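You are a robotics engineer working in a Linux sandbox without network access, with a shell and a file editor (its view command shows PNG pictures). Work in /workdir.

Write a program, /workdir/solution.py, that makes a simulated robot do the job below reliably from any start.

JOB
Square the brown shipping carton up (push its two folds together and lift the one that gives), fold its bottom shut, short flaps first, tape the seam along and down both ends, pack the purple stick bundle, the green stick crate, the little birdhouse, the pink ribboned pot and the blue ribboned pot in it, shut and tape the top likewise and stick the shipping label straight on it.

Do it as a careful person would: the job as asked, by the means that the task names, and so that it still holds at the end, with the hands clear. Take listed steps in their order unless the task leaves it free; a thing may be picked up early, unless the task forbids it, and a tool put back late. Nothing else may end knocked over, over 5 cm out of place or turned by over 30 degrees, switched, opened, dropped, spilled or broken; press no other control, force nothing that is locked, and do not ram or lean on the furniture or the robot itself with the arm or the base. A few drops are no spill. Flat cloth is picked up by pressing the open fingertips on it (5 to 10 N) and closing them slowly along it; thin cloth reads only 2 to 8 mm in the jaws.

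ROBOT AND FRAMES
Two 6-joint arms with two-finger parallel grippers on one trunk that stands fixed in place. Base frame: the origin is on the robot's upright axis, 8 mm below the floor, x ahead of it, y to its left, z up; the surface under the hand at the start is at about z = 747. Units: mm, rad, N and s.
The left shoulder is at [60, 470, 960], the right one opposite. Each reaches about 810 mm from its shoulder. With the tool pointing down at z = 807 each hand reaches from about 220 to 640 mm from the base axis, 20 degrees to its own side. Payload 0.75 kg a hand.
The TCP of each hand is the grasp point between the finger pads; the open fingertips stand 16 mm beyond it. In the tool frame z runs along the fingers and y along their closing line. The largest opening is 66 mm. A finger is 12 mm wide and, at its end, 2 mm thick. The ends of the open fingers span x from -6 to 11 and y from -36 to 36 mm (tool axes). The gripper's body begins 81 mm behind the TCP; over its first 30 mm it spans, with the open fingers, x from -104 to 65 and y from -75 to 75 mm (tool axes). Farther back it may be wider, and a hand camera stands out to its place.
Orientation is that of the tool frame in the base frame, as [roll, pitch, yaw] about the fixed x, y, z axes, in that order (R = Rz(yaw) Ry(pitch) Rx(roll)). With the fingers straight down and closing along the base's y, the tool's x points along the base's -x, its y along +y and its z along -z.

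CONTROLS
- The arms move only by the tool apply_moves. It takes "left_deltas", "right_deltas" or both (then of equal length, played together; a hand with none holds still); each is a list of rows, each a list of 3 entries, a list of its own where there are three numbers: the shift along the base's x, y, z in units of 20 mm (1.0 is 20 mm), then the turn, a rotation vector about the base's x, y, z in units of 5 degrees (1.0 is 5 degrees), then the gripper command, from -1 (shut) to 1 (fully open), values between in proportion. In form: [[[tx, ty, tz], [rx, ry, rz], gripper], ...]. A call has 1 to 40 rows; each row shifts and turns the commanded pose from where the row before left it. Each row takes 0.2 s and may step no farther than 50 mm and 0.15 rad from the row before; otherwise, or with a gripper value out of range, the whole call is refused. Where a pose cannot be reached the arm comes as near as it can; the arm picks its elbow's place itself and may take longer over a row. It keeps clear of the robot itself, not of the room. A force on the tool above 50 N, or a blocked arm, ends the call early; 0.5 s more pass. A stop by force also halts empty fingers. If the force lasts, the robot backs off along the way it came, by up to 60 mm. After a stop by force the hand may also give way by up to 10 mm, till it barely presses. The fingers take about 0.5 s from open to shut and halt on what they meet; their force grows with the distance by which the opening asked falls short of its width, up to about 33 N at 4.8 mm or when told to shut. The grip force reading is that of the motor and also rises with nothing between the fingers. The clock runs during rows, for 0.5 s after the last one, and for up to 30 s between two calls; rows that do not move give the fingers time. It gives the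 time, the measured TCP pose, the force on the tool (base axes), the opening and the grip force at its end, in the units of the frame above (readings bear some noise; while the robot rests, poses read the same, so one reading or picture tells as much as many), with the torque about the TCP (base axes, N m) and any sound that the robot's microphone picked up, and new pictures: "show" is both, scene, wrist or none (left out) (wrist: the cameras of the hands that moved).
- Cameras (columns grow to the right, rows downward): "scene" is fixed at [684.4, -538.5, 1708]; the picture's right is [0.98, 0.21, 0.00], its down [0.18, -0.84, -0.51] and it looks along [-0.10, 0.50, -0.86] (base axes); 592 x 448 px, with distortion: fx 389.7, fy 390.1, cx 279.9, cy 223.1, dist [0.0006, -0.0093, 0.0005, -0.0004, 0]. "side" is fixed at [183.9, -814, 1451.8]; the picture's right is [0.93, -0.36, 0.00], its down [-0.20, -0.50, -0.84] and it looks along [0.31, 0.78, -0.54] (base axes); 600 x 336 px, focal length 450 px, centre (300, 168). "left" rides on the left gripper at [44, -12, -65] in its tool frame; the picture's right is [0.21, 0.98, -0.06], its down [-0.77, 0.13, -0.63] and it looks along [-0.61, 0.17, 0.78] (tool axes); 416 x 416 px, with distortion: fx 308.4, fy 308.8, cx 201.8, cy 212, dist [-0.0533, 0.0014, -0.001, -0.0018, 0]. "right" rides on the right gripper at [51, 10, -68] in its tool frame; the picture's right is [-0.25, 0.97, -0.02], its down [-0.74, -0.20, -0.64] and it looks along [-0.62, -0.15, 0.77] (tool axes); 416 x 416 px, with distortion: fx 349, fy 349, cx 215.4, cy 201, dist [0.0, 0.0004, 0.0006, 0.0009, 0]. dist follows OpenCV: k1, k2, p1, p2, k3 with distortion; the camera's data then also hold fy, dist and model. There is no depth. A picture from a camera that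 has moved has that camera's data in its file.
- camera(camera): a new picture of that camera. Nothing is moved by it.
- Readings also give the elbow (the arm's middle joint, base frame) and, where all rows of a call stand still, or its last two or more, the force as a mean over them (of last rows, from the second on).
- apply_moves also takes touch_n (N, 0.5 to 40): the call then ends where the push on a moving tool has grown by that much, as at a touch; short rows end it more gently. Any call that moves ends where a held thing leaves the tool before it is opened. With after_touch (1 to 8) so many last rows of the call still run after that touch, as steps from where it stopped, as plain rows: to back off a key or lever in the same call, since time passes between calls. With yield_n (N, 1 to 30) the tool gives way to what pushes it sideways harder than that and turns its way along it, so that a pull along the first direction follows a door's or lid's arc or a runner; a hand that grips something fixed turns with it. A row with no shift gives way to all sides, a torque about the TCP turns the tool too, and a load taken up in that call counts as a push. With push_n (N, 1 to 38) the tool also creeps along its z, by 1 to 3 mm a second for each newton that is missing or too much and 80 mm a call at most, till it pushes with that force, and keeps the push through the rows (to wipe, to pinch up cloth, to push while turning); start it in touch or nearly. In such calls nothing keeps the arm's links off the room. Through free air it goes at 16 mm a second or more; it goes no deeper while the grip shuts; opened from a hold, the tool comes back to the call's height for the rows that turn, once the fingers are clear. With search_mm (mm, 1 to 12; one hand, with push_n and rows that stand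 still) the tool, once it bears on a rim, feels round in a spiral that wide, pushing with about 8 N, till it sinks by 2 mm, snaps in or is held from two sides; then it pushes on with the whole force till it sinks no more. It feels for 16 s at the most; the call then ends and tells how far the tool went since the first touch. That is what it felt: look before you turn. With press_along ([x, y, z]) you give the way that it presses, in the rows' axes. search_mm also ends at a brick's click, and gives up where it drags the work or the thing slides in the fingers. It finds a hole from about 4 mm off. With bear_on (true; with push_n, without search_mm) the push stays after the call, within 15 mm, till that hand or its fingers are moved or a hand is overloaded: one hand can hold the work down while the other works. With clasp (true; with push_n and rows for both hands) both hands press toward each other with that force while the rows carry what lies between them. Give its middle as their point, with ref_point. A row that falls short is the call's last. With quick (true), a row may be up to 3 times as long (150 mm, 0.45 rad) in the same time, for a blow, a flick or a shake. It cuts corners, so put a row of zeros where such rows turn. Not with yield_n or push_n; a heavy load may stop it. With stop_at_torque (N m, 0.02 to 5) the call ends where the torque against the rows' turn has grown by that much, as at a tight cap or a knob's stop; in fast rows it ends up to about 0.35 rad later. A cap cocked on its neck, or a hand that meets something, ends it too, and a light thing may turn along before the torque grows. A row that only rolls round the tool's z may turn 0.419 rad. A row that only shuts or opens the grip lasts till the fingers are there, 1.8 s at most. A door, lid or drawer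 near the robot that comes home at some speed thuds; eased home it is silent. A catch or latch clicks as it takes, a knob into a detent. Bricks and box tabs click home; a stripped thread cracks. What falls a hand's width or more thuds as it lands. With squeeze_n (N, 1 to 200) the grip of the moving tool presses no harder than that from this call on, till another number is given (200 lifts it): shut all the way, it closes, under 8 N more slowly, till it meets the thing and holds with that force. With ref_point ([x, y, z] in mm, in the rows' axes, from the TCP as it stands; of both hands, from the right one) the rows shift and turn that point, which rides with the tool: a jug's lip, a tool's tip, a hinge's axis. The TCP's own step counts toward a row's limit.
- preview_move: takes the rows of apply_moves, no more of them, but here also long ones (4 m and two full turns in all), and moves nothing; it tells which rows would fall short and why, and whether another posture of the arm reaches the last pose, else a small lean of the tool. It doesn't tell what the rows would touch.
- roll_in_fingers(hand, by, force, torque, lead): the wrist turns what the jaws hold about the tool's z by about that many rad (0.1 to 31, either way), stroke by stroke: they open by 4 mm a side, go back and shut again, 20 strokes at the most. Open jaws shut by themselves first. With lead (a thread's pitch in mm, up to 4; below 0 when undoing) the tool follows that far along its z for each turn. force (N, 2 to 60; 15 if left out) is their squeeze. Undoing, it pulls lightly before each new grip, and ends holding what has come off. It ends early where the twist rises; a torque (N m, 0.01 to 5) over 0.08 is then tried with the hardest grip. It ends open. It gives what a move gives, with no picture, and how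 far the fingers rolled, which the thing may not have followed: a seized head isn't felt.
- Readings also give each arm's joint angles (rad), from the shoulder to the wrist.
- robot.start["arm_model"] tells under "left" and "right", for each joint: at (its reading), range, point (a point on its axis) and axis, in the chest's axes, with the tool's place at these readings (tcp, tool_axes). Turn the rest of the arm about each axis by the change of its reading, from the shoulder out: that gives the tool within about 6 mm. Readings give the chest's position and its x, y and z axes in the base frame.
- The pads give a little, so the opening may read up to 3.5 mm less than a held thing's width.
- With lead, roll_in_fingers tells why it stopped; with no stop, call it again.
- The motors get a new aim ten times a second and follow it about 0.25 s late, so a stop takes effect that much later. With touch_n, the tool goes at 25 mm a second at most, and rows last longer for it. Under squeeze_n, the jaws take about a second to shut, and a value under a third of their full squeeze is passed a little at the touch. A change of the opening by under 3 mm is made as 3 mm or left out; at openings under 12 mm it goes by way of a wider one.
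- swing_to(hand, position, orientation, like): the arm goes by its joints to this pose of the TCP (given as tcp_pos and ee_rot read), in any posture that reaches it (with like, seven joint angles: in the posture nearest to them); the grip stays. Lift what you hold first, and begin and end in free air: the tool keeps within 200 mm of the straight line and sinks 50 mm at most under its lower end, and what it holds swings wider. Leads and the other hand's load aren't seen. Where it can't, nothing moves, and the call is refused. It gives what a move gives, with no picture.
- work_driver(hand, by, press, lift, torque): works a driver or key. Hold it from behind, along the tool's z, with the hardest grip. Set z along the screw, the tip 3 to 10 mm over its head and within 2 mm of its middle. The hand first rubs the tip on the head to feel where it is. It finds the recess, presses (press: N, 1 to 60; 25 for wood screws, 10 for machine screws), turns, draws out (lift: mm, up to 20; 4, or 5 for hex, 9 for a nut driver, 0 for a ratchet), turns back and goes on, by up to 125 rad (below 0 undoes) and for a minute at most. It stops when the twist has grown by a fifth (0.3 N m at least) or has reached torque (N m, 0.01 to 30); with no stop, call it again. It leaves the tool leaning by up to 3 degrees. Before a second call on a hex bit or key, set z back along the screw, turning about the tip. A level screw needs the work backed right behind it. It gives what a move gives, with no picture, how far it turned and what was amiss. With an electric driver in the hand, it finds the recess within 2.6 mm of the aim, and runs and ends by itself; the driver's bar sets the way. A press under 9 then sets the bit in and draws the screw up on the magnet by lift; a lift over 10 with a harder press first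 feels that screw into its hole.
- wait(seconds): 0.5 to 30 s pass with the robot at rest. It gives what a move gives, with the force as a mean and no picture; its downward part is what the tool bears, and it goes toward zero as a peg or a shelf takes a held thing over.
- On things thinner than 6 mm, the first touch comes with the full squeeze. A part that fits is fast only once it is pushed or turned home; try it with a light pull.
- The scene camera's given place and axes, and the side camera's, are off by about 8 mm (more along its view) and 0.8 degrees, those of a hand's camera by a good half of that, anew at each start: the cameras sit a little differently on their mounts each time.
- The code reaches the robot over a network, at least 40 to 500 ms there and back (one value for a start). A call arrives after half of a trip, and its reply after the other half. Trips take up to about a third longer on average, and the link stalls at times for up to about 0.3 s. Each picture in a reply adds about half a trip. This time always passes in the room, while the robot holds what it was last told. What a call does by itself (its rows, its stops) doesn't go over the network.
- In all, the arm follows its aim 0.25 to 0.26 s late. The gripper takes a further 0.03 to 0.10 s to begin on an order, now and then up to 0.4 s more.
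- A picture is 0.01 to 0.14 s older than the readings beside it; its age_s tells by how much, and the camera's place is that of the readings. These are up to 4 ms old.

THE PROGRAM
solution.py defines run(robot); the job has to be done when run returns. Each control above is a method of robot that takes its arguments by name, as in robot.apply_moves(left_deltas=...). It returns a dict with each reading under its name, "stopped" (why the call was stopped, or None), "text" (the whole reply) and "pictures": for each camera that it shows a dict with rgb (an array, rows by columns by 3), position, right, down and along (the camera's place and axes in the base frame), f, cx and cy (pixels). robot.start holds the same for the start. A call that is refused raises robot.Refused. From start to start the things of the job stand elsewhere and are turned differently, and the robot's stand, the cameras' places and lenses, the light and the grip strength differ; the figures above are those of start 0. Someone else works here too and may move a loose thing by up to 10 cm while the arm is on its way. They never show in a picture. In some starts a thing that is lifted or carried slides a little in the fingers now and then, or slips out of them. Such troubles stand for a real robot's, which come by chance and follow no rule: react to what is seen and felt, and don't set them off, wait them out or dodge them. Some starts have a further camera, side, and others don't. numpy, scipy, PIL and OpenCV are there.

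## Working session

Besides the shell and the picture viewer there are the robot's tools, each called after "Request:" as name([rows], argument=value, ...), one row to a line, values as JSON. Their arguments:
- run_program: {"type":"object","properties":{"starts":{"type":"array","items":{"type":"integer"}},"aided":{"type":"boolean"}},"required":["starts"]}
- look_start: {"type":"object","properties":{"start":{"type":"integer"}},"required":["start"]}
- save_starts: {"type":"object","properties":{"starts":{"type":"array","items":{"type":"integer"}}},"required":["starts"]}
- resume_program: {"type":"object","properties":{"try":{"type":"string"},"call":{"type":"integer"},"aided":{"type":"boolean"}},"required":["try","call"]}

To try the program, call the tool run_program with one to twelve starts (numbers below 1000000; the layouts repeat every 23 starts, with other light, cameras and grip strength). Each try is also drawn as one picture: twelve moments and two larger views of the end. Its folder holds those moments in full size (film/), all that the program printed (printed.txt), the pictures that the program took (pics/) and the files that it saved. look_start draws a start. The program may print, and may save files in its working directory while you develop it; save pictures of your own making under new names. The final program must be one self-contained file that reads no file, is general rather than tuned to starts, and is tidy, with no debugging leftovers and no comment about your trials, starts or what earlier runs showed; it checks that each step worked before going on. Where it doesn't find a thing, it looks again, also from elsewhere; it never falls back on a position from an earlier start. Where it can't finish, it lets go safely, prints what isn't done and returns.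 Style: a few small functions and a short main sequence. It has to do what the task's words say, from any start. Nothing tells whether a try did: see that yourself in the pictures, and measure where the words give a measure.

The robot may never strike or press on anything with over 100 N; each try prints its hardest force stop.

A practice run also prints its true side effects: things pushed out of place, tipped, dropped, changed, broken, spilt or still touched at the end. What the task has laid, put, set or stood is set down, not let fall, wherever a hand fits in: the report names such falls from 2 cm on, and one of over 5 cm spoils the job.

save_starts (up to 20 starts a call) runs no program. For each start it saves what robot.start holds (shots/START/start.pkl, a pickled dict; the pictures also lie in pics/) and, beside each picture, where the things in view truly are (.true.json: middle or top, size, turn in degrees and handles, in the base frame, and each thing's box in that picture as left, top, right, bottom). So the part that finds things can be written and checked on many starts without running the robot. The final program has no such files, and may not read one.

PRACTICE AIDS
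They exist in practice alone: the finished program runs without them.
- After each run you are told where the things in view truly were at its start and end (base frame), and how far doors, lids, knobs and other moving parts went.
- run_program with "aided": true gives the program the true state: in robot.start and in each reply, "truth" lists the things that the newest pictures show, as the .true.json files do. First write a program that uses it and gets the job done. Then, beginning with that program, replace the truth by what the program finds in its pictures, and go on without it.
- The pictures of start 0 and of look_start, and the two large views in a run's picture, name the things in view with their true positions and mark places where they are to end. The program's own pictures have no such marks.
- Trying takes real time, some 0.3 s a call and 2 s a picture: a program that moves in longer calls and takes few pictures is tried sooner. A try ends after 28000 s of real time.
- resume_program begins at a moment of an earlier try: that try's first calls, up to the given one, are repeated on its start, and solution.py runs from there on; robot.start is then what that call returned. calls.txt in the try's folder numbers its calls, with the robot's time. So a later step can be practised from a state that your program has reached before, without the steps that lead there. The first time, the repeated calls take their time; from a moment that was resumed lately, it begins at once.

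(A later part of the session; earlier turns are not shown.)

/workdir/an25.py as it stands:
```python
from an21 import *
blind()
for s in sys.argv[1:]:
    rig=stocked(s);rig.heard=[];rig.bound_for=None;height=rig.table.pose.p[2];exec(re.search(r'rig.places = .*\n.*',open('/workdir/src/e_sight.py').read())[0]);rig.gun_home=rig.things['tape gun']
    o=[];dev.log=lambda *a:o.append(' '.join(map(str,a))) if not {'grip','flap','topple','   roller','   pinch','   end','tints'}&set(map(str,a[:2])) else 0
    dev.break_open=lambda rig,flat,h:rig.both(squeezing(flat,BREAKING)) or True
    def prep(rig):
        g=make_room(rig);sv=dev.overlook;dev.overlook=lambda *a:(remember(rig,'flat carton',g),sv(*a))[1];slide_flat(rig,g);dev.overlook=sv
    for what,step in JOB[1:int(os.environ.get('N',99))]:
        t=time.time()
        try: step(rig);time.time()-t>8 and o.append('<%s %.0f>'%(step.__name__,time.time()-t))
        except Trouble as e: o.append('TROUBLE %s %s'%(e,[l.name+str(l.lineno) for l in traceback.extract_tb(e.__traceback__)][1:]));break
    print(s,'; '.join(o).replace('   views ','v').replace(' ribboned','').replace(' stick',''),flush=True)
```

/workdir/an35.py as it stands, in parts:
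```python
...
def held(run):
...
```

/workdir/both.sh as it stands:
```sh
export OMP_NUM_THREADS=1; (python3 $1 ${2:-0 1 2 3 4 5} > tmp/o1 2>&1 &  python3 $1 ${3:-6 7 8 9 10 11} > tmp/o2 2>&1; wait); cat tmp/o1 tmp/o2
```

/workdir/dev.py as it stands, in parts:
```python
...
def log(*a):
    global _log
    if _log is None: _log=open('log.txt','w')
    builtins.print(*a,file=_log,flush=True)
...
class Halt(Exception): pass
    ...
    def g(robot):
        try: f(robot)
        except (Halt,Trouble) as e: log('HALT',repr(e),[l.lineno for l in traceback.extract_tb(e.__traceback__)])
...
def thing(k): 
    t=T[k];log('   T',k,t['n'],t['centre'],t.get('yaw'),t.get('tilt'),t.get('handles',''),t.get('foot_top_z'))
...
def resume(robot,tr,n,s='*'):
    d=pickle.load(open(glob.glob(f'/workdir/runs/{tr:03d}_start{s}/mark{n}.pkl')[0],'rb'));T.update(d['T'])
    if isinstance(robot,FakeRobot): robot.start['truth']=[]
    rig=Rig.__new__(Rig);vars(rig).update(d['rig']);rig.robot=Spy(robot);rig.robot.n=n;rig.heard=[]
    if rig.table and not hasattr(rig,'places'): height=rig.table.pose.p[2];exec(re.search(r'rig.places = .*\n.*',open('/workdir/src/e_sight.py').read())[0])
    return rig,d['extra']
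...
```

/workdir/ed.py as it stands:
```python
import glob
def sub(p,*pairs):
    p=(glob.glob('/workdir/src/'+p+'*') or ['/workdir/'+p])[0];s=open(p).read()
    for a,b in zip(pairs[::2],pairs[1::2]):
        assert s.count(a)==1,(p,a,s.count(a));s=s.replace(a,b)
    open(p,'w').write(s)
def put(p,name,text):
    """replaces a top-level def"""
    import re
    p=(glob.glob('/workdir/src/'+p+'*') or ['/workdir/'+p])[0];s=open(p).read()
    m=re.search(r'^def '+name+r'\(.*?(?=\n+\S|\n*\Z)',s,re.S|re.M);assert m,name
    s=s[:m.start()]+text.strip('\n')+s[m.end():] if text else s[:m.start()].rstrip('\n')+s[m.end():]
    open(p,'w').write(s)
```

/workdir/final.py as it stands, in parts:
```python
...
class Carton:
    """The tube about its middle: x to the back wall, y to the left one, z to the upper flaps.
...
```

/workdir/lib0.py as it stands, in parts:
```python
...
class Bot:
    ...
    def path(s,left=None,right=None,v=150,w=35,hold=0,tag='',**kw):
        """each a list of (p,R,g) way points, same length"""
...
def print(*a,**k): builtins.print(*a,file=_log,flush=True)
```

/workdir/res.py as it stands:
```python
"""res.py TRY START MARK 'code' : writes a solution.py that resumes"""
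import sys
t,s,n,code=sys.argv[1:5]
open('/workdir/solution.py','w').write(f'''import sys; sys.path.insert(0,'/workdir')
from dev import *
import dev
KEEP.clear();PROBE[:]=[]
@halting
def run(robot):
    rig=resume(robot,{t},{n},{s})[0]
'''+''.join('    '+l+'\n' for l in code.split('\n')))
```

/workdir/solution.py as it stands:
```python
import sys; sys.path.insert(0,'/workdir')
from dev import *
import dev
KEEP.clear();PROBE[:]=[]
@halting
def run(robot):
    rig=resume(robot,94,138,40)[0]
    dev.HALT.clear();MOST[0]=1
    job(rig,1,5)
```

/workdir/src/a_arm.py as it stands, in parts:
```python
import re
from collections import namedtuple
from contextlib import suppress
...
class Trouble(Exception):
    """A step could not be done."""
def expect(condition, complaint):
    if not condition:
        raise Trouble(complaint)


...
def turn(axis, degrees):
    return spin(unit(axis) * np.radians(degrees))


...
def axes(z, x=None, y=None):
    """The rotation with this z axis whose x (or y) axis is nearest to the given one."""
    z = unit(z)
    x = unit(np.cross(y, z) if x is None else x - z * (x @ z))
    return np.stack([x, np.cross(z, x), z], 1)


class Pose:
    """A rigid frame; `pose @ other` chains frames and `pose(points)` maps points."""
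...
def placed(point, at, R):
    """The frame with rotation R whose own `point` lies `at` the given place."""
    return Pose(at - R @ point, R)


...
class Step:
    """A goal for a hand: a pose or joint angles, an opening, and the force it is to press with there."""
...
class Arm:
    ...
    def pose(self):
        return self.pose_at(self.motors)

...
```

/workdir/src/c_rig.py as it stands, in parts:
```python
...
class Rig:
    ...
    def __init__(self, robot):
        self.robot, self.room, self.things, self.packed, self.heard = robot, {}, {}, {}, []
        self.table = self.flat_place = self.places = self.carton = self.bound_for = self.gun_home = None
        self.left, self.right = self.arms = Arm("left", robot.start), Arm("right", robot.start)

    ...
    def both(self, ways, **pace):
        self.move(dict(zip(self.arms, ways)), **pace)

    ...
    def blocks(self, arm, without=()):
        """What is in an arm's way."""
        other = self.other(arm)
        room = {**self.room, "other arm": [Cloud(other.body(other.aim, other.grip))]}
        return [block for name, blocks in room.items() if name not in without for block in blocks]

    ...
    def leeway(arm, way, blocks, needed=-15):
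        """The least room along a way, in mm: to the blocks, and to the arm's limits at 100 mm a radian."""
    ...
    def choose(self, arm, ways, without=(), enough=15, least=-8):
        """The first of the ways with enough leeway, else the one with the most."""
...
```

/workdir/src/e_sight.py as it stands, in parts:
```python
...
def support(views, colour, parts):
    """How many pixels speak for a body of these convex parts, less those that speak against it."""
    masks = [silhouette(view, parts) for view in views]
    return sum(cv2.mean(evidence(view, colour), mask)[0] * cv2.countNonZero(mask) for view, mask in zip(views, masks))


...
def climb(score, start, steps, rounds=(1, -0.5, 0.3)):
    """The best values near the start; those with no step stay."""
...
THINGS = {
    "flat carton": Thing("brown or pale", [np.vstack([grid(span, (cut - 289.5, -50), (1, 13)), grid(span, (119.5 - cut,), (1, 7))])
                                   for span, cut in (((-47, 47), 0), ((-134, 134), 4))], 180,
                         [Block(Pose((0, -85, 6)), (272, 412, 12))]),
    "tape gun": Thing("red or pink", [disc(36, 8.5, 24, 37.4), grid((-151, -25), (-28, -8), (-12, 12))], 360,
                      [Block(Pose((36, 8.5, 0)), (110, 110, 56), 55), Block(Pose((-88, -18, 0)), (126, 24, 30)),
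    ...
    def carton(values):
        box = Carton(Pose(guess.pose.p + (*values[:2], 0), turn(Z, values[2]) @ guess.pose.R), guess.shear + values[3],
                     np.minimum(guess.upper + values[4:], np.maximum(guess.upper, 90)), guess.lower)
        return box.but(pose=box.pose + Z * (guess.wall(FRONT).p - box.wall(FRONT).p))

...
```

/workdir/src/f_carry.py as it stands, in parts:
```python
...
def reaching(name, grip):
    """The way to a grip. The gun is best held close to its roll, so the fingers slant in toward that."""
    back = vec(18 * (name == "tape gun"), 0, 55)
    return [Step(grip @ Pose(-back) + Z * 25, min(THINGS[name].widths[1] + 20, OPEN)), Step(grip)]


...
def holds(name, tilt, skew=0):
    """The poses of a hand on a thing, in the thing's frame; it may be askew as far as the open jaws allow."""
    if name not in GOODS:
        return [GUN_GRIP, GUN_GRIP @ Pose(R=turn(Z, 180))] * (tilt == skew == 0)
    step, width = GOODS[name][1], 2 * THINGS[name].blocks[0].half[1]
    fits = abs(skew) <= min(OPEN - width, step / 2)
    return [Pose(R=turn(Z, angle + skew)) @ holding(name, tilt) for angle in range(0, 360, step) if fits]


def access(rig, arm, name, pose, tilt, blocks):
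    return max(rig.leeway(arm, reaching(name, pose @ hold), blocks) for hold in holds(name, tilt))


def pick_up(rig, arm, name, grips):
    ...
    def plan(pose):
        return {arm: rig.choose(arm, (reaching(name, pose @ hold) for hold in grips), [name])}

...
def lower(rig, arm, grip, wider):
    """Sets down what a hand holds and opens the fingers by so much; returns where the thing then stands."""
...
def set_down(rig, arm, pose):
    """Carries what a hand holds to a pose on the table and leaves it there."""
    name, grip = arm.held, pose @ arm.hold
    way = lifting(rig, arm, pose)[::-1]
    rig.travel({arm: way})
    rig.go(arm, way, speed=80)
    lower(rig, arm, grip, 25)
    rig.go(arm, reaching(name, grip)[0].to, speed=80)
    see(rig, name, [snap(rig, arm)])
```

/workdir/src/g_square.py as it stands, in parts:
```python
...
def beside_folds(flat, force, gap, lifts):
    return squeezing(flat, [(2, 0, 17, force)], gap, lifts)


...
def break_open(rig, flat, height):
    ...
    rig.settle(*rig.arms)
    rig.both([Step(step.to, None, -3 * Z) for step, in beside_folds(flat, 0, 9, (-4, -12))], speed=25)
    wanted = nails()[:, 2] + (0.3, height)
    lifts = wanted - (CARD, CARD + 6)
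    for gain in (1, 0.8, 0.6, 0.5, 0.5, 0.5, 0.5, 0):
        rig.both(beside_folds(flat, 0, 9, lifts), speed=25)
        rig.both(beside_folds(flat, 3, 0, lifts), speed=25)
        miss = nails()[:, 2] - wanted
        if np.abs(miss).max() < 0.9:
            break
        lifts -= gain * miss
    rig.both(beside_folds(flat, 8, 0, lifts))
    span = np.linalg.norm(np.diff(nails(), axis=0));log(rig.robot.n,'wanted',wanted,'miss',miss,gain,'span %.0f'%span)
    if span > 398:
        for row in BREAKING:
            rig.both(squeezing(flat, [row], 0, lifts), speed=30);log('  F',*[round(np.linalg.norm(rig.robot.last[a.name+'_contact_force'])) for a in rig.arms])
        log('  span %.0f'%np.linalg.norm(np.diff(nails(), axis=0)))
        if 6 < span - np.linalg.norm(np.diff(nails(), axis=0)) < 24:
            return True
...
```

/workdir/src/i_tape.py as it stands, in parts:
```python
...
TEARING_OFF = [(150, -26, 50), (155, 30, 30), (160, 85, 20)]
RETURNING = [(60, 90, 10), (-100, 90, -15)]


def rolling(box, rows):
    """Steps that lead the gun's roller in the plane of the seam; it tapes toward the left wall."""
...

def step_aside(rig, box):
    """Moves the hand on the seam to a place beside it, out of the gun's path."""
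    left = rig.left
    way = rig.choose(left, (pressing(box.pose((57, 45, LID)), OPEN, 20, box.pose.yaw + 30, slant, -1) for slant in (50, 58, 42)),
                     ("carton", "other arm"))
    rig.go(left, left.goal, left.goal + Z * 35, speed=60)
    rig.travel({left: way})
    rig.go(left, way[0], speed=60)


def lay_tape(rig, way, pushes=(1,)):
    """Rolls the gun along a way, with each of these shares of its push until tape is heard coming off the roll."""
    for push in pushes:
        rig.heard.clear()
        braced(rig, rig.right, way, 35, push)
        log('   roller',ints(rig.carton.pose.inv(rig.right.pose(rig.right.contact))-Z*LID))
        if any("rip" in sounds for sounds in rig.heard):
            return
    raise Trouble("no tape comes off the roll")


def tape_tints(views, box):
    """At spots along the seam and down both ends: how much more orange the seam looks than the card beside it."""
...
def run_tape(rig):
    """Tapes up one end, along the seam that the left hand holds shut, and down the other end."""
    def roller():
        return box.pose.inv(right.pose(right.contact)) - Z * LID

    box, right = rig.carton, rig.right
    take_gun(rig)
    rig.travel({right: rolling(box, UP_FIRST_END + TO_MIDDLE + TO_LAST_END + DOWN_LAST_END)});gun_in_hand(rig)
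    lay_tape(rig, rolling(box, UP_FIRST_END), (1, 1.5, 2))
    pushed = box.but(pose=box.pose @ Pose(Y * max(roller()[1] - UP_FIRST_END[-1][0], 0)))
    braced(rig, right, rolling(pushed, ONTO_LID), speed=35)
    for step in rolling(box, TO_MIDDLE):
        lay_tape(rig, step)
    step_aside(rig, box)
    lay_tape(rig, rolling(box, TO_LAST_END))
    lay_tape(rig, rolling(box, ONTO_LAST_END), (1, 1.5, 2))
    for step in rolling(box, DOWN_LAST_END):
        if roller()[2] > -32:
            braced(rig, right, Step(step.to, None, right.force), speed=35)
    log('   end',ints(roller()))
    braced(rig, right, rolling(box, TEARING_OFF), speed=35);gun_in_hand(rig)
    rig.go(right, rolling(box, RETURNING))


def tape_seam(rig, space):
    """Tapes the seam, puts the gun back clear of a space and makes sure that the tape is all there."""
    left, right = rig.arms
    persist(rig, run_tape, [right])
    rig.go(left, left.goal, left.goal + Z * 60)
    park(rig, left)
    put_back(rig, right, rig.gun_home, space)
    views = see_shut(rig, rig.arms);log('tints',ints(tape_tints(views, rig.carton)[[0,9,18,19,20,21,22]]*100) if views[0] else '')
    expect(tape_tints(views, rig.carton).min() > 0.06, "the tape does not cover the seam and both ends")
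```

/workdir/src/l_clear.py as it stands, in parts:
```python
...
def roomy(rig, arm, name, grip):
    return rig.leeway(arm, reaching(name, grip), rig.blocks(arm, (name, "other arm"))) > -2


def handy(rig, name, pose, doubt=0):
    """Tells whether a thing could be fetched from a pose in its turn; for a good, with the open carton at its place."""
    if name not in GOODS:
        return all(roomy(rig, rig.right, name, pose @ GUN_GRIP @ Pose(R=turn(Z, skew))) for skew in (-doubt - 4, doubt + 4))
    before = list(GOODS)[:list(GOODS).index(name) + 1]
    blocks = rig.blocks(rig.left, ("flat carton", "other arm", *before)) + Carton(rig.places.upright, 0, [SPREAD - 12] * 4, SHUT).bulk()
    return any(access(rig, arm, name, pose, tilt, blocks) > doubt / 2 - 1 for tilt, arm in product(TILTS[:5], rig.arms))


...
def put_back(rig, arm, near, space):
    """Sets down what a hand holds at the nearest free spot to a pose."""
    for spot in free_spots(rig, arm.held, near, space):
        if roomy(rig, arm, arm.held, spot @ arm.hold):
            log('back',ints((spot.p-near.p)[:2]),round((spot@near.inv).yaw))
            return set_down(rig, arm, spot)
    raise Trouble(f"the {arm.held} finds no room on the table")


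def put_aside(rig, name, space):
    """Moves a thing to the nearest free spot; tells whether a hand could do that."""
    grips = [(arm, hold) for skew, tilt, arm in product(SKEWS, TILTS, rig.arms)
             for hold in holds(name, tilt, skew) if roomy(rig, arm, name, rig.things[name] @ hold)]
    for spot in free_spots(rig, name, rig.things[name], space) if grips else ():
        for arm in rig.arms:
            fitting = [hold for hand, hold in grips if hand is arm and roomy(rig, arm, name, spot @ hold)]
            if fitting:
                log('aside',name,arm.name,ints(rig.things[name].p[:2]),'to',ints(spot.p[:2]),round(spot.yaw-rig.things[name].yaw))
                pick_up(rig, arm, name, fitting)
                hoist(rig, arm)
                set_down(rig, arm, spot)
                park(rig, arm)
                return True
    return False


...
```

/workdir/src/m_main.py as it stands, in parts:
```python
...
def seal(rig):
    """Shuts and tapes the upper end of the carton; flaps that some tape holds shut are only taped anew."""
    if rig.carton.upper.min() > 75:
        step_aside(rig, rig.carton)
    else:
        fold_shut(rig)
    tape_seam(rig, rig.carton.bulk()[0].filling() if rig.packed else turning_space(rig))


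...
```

View /workdir/tmp/m.png

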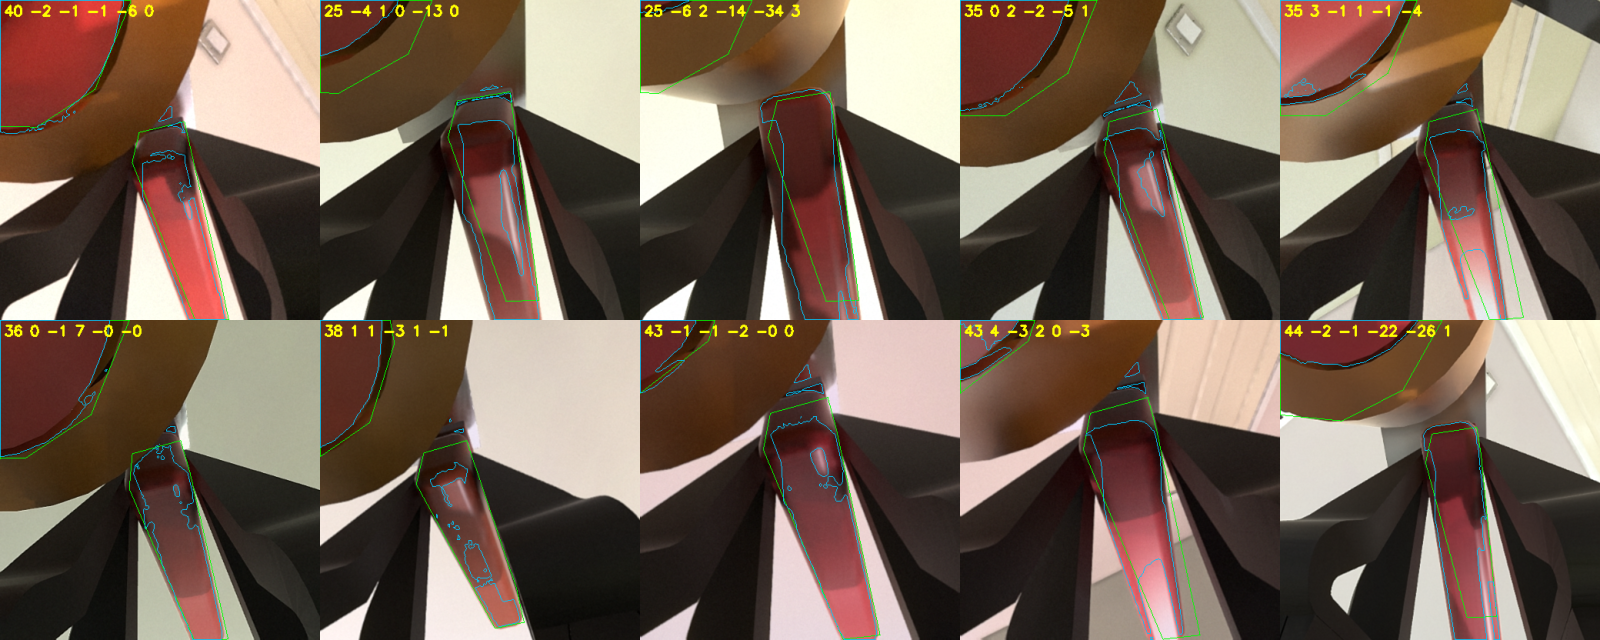

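```bash
cd /workdir && cat > an36.py <<'E'
from an35 import *
for run in ['102_start40']+['094_start%d'%s for s in (25,35,36,37,39,40,41,42,43,44,45)]:
    R,V,L=held(run);G=GUN_GRIP if run[0]=='1' else placed(TIP, vec(-37, -17, -8), axes(-Z, X))
    if len(V)!=len(L): V=V[:1]
    for v,l in zip(V,L):
        def gun(x): return Pose(x[:3],turn(Z,x[4])@turn(Y,x[3]))@G.inv
        o=[]
        for st in ((2,1,2,4,1),(2,1,0,4,1)):
            x=climb(lambda x:support([v],'red or pink',[(R.pose@gun(x))(p) for p in THINGS['tape gun'].parts]),np.zeros(5),st,(2,-1,.5,.2))
            o+=[x,'roller z %.0f'%(G@gun(x))(ROLLER)[2]]
        c=np.array(l[0].split(),float)
        print(run[-2:],l,'true z %.0f'%(c[2]+140*np.sin(np.radians(float(l[1])))),*o)
E
python3 an36.py
```

```text
40 ('-2 -1 -1', '-6', '0') true z -16 [ -2.6   0.6  -6.1 -12.5  -2.8] roller z -31 [ -4.4  -1.7   0.  -13.5  -3.4] roller z -40
25 ('-4 1 0', '-13', '0') true z -31 [ 5.   0.  -6.6 -8.5  0.4] roller z -19 [  3.7  -2.    0.  -13.6  -0.7] roller z -41
25 ('-6 2 -14', '-34', '3') true z -92 [  9.1  -0.6  -1.  -21.5   1.5] roller z -63 [  9.   -0.9   0.  -22.6   1.3] roller z -67
25 ('-6 -1 -5', '-20', '1') true z -53 [  5.6   1.3  -9.3 -22.6   0.6] roller z -58 [  5.2  -1.5   0.  -26.1  -1.2] roller z -77
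25 ('5 2 -1', '-10', '0') true z -25 [11.3  0.9 -9.9 -9.6  0.1] roller z -19 [ 11.6  -1.2   0.  -14.2  -0.5] roller z -43
35 ('0 2 -2', '-5', '1') true z -14 [ 3.  -1.7 -5.3 -2.9 -0.4] roller z -4 [ 1.9 -3.3  0.  -5.9 -1.7] roller z -18
35 ('3 -1 1', '-1', '-4') true z -1 [ 3.7 -2.4 -2.8  3.4  3.8] roller z 13 [ -0.8  -4.    0.  -10.1   0.6] roller z -31
35 ('-3 2 -4', '-6', '1') true z -19 [ 0.8 -2.9 -1.  -5.7 -1.4] roller z -17 [ 0.5 -3.3  0.  -6.6 -1.8] roller z -20
35 ('5 -2 -1', '-2', '-5') true z -6 [ 4.4 -2.6 -2.6 -3.3  4.1] roller z -7 [ 3.9 -3.   0.  -4.7  3.4] roller z -15
35 ('-3 2 -3', '-4', '0') true z -13 [-2.  -3.5 -0.1 -5.3 -1.9] roller z -16 [-2.2 -3.6  0.  -6.  -2. ] roller z -18
35 ('1 -1 -1', '-1', '-5') true z -3 [-1.1 -3.3 -1.4 -4.1  3.6] roller z -11 [-2.4 -3.8  0.  -7.2  2.7] roller z -22
36 ('0 -1 7', '-0', '-0') true z 7 [ 0.7 -1.6  0.   0.2 -0.6] roller z 1 [ 0.2 -1.8  0.  -0.8 -0.9] roller z -2
36 ('-1 -1 1', '0', '-1') true z 1 [  0.8  -2.2  15.8 -21.7  -0.7] roller z -81 [  2.1   1.1   0.  -29.4  -3.5] roller z -86
36 ('0 -1 6', '-1', '0') true z 4 [ 0.3 -1.4 -1.1 -0.3 -1.2] roller z 0 [-2.1 -1.2  0.  -7.8 -3.5] roller z -24
37 ('-2 -3 -6', '-0', '-0') true z -6 [ 2.4 -0.7  1.5  0.9 -1. ] roller z 1 [ 1.4 -1.3  0.   1.8 -2. ] roller z 6
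39 ('-5 -3 -6', '0', '0') true z -6 [-0.1 -0.8  4.9 -0.8 -0.6] roller z -7 [1.6 0.3 0.  1.3 0.2] roller z 4
39 ('-4 3 -7', '-0', '-1') true z -7 [ 0.1 -1.1  5.3 -0.   1. ] roller z -5 [ 2.4 -0.1  0.   3.3  1.8] roller z 10
39 ('-5 -4 -1', '1', '-0') true z 1 [ 0.6 -0.9  2.8 -0.7  0. ] roller z -5 [ 1.6 -0.5  0.   0.5  0.4] roller z 2
39 ('-3 2 -2', '1', '-2') true z 0 [ 1.7 -1.1  2.1  0.7  2.2] roller z 0 [ 2.5 -0.9  0.   1.9  2.5] roller z 6
40 ('-6 -2 -26', '-47', '5') true z -128 [  8.   -2.9  11.6 -45.2  -0.1] roller z -135 [ 10.8  -1.5   0.  -53.6   0.5] roller z -139
40 ('-6 -2 -26', '-47', '4') true z -128 [  7.8  -2.9  11.2 -44.7   0. ] roller z -133 [ 10.7  -1.7   0.  -53.2   0.3] roller z -139
40 ('-7 -2 -24', '-43', '3') true z -119 [  5.7  -2.8   9.2 -42.3  -0.3] roller z -126 [  5.1  -0.9   0.  -40.5   1.1] roller z -113
40 ('-6 -2 -28', '-49', '5') true z -134 [  9.   -2.9  11.5 -46.4  -0.1] roller z -137 [ 11.8  -1.4   0.  -54.5   0.6] roller z -141
41 ('-3 -1 0', '0', '1') true z 0 [ 0.2  0.3 -1.8  0.2 -1.6] roller z 2 [-1.7 -0.1  0.  -6.5 -3.7] roller z -20
42 ('-5 -2 -4', '1', '0') true z -2 [ 0.2 -1.9 -0.3  4.5 -0. ] roller z 14 [ 0.  -2.1  0.   4.3 -0.2] roller z 13
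43 ('-1 -1 -2', '-0', '0') true z -2 [-1.  -1.1 -1.4 -1.  -1. ] roller z -2 [-1.  -0.9  0.  -1.5 -0.6] roller z -5
43 ('4 -3 2', '0', '-3') true z 2 [-0.2 -1.6 -1.6 -0.9  2.8] roller z -1 [-0.6 -1.8  0.  -2.3  2.6] roller z -7
43 ('2 -1 0', '-1', '1') true z -2 [ 3.  -0.9  0.6 -8.6 -0.2] roller z -27 [ 3.  -0.8  0.  -8.4 -0.2] roller z -26
43 ('6 -3 4', '1', '-4') true z 6 [ 1.9 -1.1 -1.5 -2.8  4.1] roller z -7 [ 1.1 -1.1  0.  -7.6  4.3] roller z -23
44 ('-2 -1 -22', '-26', '1') true z -83 [  6.6  -0.8   3.9 -13.3   3.1] roller z -45 [  7.4  -0.2   0.  -10.6   3.9] roller z -32
44 ('-6 -2 -22', '-26', '1') true z -83 [  5.1  -1.1   4.9 -14.    2.7] roller z -47 [  6.1  -0.2   0.  -11.7   3.4] roller z -36
44 ('-5 0 -18', '-18', '1') true z -61 [  2.   -0.7   2.1 -17.3   0. ] roller z -54 [  2.5  -0.2   0.  -16.1   0.4] roller z -49
44 ('-4 0 -19', '-19', '1') true z -65 [  2.6  -0.8   2.7 -17.8   0. ] roller z -56 [  3.3  -0.1   0.  -16.1   0.6] roller z -49
44 ('-4 -1 -19', '-22', '1') true z -71 [  4.1  -0.8   2.8 -20.8   0.2] roller z -65 [  4.5  -0.2   0.  -19.8   0.7] roller z -60
45 ('0 -2 0', '-0', '-0') true z 0 [-1.9 -0.2 -1.3  0.6 -0.5] roller z 3 [-2.5 -0.8  0.  -0.1 -0.8] roller z -0
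45 ('2 -1 -2', '-1', '-1') true z -4 [ 0.6  1.  11.9  1.8 -6.4] roller z -6 [ 3.5  4.2  0.   7.  -4.7] roller z 22
```

```bash
cd /workdir && python3 - <<'E'
from ed import *
put('f_','reaching','''def reaching(name, pose, hold):
    """The way to a hold on a thing. The gun is best held close to its roll, so the fingers slant in toward that."""
    above = hold @ Pose(-Z * 55) + vec(-18 * (name == "tape gun"), 0, 25)
    return [Step(pose @ above, min(THINGS[name].widths[1] + 20, OPEN)), Step(pose @ hold)]''')
sub('f_','reaching(name, pose @ hold), blocks)','reaching(name, pose, hold), blocks)','(reaching(name, pose @ hold) for','(reaching(name, pose, hold) for',
'[GUN_GRIP, GUN_GRIP @ Pose(R=turn(Z, 180))]','[GUN_GRIP, GUN_GRIP @ Pose(-X * 8, turn(Z, 180))]',
'''    name, grip = arm.held, pose @ arm.hold
    way''','''    name, hold = arm.held, arm.hold
    way''','''    lower(rig, arm, grip, 25)
    rig.go(arm, reaching(name, grip)[0].to, speed=80)''','''    lower(rig, arm, pose @ hold, 25)
    rig.go(arm, reaching(name, pose, hold)[0].to, speed=80)''')
put('l_','roomy','''def roomy(rig, arm, name, pose, hold):
    return rig.leeway(arm, reaching(name, pose, hold), rig.blocks(arm, (name, "other arm"))) > -2''')
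sub('l_','pose @ GUN_GRIP @ Pose(R=turn(Z, skew))) for skew in (-doubt - 4, doubt + 4))','pose, GUN_GRIP @ Pose(R=turn(Z, skew))) for skew in (-doubt - 4, 0, doubt + 4))',
'spot @ arm.hold)','spot, arm.hold)','rig.things[name] @ hold)','rig.things[name], hold)','spot @ hold)','spot, hold)')
sub('c_','''        self.left, self.right = self.arms''','''        self.sags = deque(SAGS)
        self.left, self.right = self.arms''')
sub('a_','from collections import namedtuple','from collections import deque, namedtuple')
sub('i_','''RETURNING = [(60, 90, 10), (-100, 90, -15)]
''','''RETURNING = [(60, 90, 10), (-100, 90, -15)]
# Allowances for the gun's head sagging sideways in the fingers; the next one is used once tape has missed the seam.
SAGS = (4, 11, -3, 18)
''','''def lay_tape(rig, way''','''def expect_tape(rig, laid, complaint):
    rig.sags.rotate(0 if laid else -1)
    expect(laid, complaint)


def lay_tape(rig, way''','''    raise Trouble("no tape comes off the roll")''','''    expect_tape(rig, False, "no tape comes off the roll")''',
'''    box, right = rig.carton, rig.right
''','''    box, right = rig.carton.but(pose=rig.carton.pose @ Pose(-X * rig.sags[0])), rig.right
''','step_aside(rig, box)\n    lay','step_aside(rig)\n    lay','def step_aside(rig, box):','def step_aside(rig):','''    left = rig.left
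    way = rig.choose(left''','''    left, box = rig.left, rig.carton
    way = rig.choose(left''',
'    expect(tape_tints(views','    expect_tape(rig, tape_tints(views')
sub('m_','step_aside(rig, rig.carton)','step_aside(rig)')
sub('dev.py',"rig.robot.n=n;rig.heard=[]\n","rig.robot.n=n;rig.heard=[];vars(rig).setdefault('sags',deque(SAGS))\n")
sub('an25.py','rig.heard=[];','rig.heard=[];rig.sags=deque(SAGS);')
sub('g_','''        if np.abs(miss).max() < 0.9:
            break
''','''        log('   miss',miss)
        if np.abs(miss).max() < 0.9:
            break
        for gap in (0, 18) if gain and miss.max() > 2.5 else ():
            rig.both(beside_folds(flat, 0, gap, (12, 6)), speed=50)
''')
E
cat src/k_label.py | head -0; python3 - <<'E'
import sys;sys.path.insert(0,'/workdir')
from dev import *
b=Carton(Pose());s=rolling(b,[(0,15,0)])[0];g=s.to@GUN_GRIP.inv;print(g.R)
E
```

```text
[[ 0.  0. -1.]
 [ 0. -1.  0.]
 [-1.  0.  0.]]
```

```bash
cd /workdir && pkill -f an25.py; (sh both.sh an25.py "1 4 5 6 7 8 9 10 11 0" "16 20 21 22 19 17 15 2" > tmp/dry.txt 2>&1 &) ; for s in 35 38 39 41 43; do echo "--$s"; sed -n '/mark.* 7 /,$p' runs/094_start$s/log.txt | grep -v "^  ~" | cut -c1-130 | head -12; done
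```

```text
--35
== mark 1059 7 shutting and taping its top 561s clock 2242
1071 saw label [661 -422 811] 4 0.98 err [-3 1]
!! STOP call 1073 stopped in row 7 (right hand): the force on the tool passed its limit at 50 N (the readings are from after the
TROUBLE stopped in row 7 (right hand): the force on the tool passed its limit at 50 N (the readings are from after the stop); the 
== mark 1074 trouble
1102 box [395 -27 789] moved [0 1] 0 shear 0 [90 90 90 90] 0.98 4
     true bbf=90 lbf=90 fbf=90 rbf=90 btf=90 ltf=90 ftf=90 rtf=90 bw=91 walls off [-1 2 -1] [-1 1 -1] [-1 2 -1] [-1 1 -1]
1108 saw label [664 -422 811] 4 0.97 err [-2 1]
1113 grip label right 4.6
TROUBLE the fingers did not shut on the label as they should ['stick_label29', 'pick_up84', 'expect23']
== mark 1114 trouble
1144 box [396 -28 789] moved [1 0] -0 shear 0 [90 90 90 90] 0.98 4
--38
== mark 929 7 shutting and taping its top 378s clock 2124
937 saw label [679 -222 817] 6 0.97 err [0 -1]
!! STOP call 940 stopped in row 7 (right hand): the force on the tool passed its limit at 50 N (the readings are from after the
TROUBLE stopped in row 7 (right hand): the force on the tool passed its limit at 50 N (the readings are from after the stop); the 
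== mark 941 trouble
964 box [398 -25 794] moved [0 0] -0 shear 0 [90 90 90 90] 0.97 4
     true bbf=90 lbf=90 fbf=90 rbf=90 lsr=7 btf=90 ltf=90 ftf=90 rtf=90 bw=91 walls off [2 -2 0] [1 -1 0] [0 0 0] [1 -1 0]
973 saw label [683 -219 817] 6 0.96 err [1 1]
980 grip label right 0.0
   label in hand [[ 0. -1.  1.  1.  1.  0. -1.  0.]]
1012 saw+ label [218 27 847] 97 0.88 err [-465 247]
== mark 1012 8 sticking the label on 106s clock 2324
--39
== mark 1109 7 shutting and taping its top 474s clock 2433
1117 saw label [719 -361 818] 7 0.99 err [-3 5]
1124 grip label right 0.4
   label in hand [[ 0.   0.   0.   0.  -0.8  0.  -1.   0. ]]
1154 saw+ label [220 35 847] 66 0.84 err [-140 82]
== mark 1154 8 sticking the label on 113s clock 2547
== mark 1161 9 putting the gun back 10s clock 2570
--41
== mark 894 7 shutting and taping its top 359s clock 1884
902 saw label [584 -334 814] -20 0.98 err [0 2]
!! STOP call 907 stopped in row 1 (right hand): the force on the tool passed its limit at 51 N (the readings are from after the
TROUBLE stopped in row 1 (right hand): the force on the tool passed its limit at 51 N (the readings are from after the stop); the 
== mark 908 trouble
939 box [395 -26 791] moved [0 0] 0 shear 0 [90 90 90 90] 0.97 4
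     true bbf=90 lbf=90 fbf=90 rbf=90 lsr=7 btf=90 ltf=90 ftf=90 rtf=90 bw=91 walls off [1 2 0] [1 0 0] [1 0 0] [1 1 0]
945 saw label [584 -334 814] -20 0.98 err [-1 3]
!! STOP call 948 stopped in row 1 (right hand): the force on the tool passed its limit at 50 N (the readings are from after the
TROUBLE stopped in row 1 (right hand): the force on the tool passed its limit at 50 N (the readings are from after the stop); the 
== mark 949 trouble
971 box [396 -27 791] moved [1 -1] -0 shear 0 [90 90 90 89] 0.97 4
--43
== mark 942 7 shutting and taping its top 399s clock 2188
954 saw label [662 -256 823] 6 0.99 err [-4 -1]
963 grip label right 0.0
   label in hand [[ 0.  0.  0.  0. -1.  0.  1.  0.]]
989 saw+ label [369 -53 852] 132 0.97 err [1 0]
== mark 989 8 sticking the label on 100s clock 2304
== mark 992 9 putting the gun back 7s clock 2322
```

```bash
cd /workdir && python3 res.py 94 41 894 "L=rig.things['label'];R=rig.right;ims=[];log(L.p,L.yaw);thing('shipping label');log(T['gauge'],[ (k,v) for k,v in T.items() if short(k)=='lsr'])
for places in ([(-30,150+d,h) for h in (15,30,45,60) for d in (0,30)],[(-160,40,h) for h in (30,50,70,90)],[(-35,0,150)],[(-30,-150-d,h) for h in (15,30,45,60,90) for d in (0,30)]):
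  for v in look(rig,R,L((-30,0,-5)),[L(p) for p in places]):
    im=cv2.resize(v.rgb,None,fx=1.6,fy=1.6,interpolation=cv2.INTER_CUBIC);log(ints(L.inv(v.pose.p)));dump(rig,(v,L))
    for p in grid((-57,-47,-37,-27,-17,0,57),(-38,38),(0,)): cv2.circle(im,tuple(((v.project(L(p))+.5)*1.6).astype(int)),2,(255,0,0),-1)
    ims.append(im)
cv2.imwrite('/workdir/tmp/m2.png',np.hstack(ims)[...,::-1])"
```

```text
(no output)
```

Request:
resume_program(try="094_start41", call=894, aided=true)

```text
start 41: the program ran to its end; ended at 1916 s after 17 calls; force stops 0; side effects: none; picture: runs/103_start41/film.png
truly, at the start (base frame, mm): purple stick bundle middle [492.0, 294.0, 747.0], turned 3.0 degrees; brown shipping carton inside top [412.0, 100.0, 824.0], turned -116.0 degrees; green stick crate middle [344.0, 274.0, 751.0], turned 174.0 degrees; little birdhouse middle [615.0, 180.0, 766.0], turned -106.0 degrees; pink ribboned pot middle [515.0, 364.0, 766.0], turned 72.0 degrees; blue ribboned pot middle [405.0, 358.0, 766.0], turned 121.0 degrees; shipping label middle [586.0, -337.0, 810.0], turned -110.0 degrees; brown shipping carton back wall middle [379.0, -72.0, 747.0], turned to 178.0 degrees (shut 90.0, open 0.0); brown shipping carton back bottom flap middle [294.0, -32.0, 747.0], turned to 0.0 degrees (shut 90.0, open 0.0); brown shipping carton back top flap middle [463.0, -113.0, 747.0], turned to 0.0 degrees (shut 90.0, open 0.0); brown shipping carton front bottom flap middle [368.0, 121.0, 737.0], turned to 0.0 degrees (shut 90.0, open 0.0); brown shipping carton left wall middle [468.0, 112.0, 744.0], turned to 2.0 degrees (shut 90.0, open 0.0); brown shipping carton left bottom flap middle [386.0, 151.0, 744.0], turned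 to 0.0 degrees (shut 90.0, open 0.0); brown shipping carton front top flap middle [537.0, 40.0, 737.0], turned to 0.0 degrees (shut 90.0, open 0.0); brown shipping carton left top flap middle [549.0, 74.0, 744.0], turned to 0.0 degrees (shut 90.0, open 0.0); red tape gun middle [366.0, -332.0, 764.0], turned -50.0 degrees
truly, at the end (base frame, mm): brown shipping carton middle [463.0, 29.0, 787.0], turned -50.0 degrees; purple stick bundle middle [410.0, -77.0, 754.0], turned -82.0 degrees; brown shipping carton inside top [396.0, -26.0, 743.0], turned -50.0 degrees; little birdhouse middle [480.0, -58.0, 773.0], turned -97.0 degrees; pink ribboned pot middle [431.0, 15.0, 769.0], turned 15.0 degrees; blue ribboned pot middle [356.0, -46.0, 771.0], turned 165.0 degrees; shipping label middle [586.0, -337.0, 810.0], turned -110.0 degrees; label feeder middle [610.0, -346.0, 773.0], turned -110.0 degrees; red tape gun middle [374.0, -340.0, 764.0], turned -50.0 degrees; brown shipping carton left top flap middle [347.0, 34.0, 834.0], turned to 90.0 degrees (shut 90.0, open 0.0); brown shipping carton left wall middle [319.0, 67.0, 787.0], turned to 89.0 degrees (shut 90.0, open 0.0); stick tray middle [473.0, -680.0, 747.0], turned -96.0 degrees; brown shipping carton front top flap middle [430.0, 2.0, 838.0], turned to 90.3 degrees (shut 90.0, open 0.0); teal satin reel middle [291.0, -557.0, 743.0], turned -96.0 degrees; brown shipping carton back top flap middle [364.0, -56.0, 838.0], turned to 90.2 degrees (shut 90.0, open 0.0); brown shipping carton right wall middle [475.0, -121.0, 787.0], turned to 89.0 degrees (shut 90.0, open 0.0)
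truly, parts that move: brown shipping carton back wall turns from 90 (shut) to 0 (open) degrees: 178 at the start, 89.1 to 178 on the way, 91 at the end; brown shipping carton back bottom flap turns from 90 (shut) to 0 (open) degrees: 0 at the start, -3.5 to 90.3 on the way, 90 at the end; brown shipping carton back top flap turns from 90 (shut) to 0 (open) degrees: 0 at the start, -82.8 to 90.3 on the way, 90.2 at the end; brown shipping carton front bottom flap turns from 90 (shut) to 0 (open) degrees: 0 at the start, 0 to 90.3 on the way, 90 at the end; brown shipping carton left wall turns from 90 (shut) to 0 (open) degrees: 2 at the start, 2 to 90.9 on the way, 89 at the end; brown shipping carton left bottom flap turns from 90 (shut) to 0 (open) degrees: 0 at the start, -1.2 to 95 on the way, 89.7 at the end; brown shipping carton front top flap turns from 90 (shut) to 0 (open) degrees: 0 at the start, -79.2 to 90.3 on the way, 90.3 at the end; brown shipping carton left top flap turns from 90 (shut) to 0 (open) degrees: 0 at the start, -78.6 to 92.9 on the way, 90 at the end
```

```bash
cd /workdir && cat runs/103_start41/log.txt | cut -c1-400
```

```text
[ 583.3 -335.8  814.1] -19.573288621724654
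   T shipping label 0 [586.0, -337.0, 810.0] -110.0 0  [810.0, 811.0]
{'g': array([-2.5,  0.1,  3.9])} [('light switch rocker', {'name': 'light switch rocker', 'centre': [872.0, 212.0, 1188.0], 'handles': [[873.0, 212.0, 1168.0]], 'moves': 'turns', 'axis': [-0.11, -0.99, 0.0], 'pivot': [874.0, 212.0, 1188.0], 'now': 7.0, 'shut_open': [-7.0, 7.0], 'n': 67})]
[-158 41 32]
[-35 -1 150]
[-30 -179 15]
```

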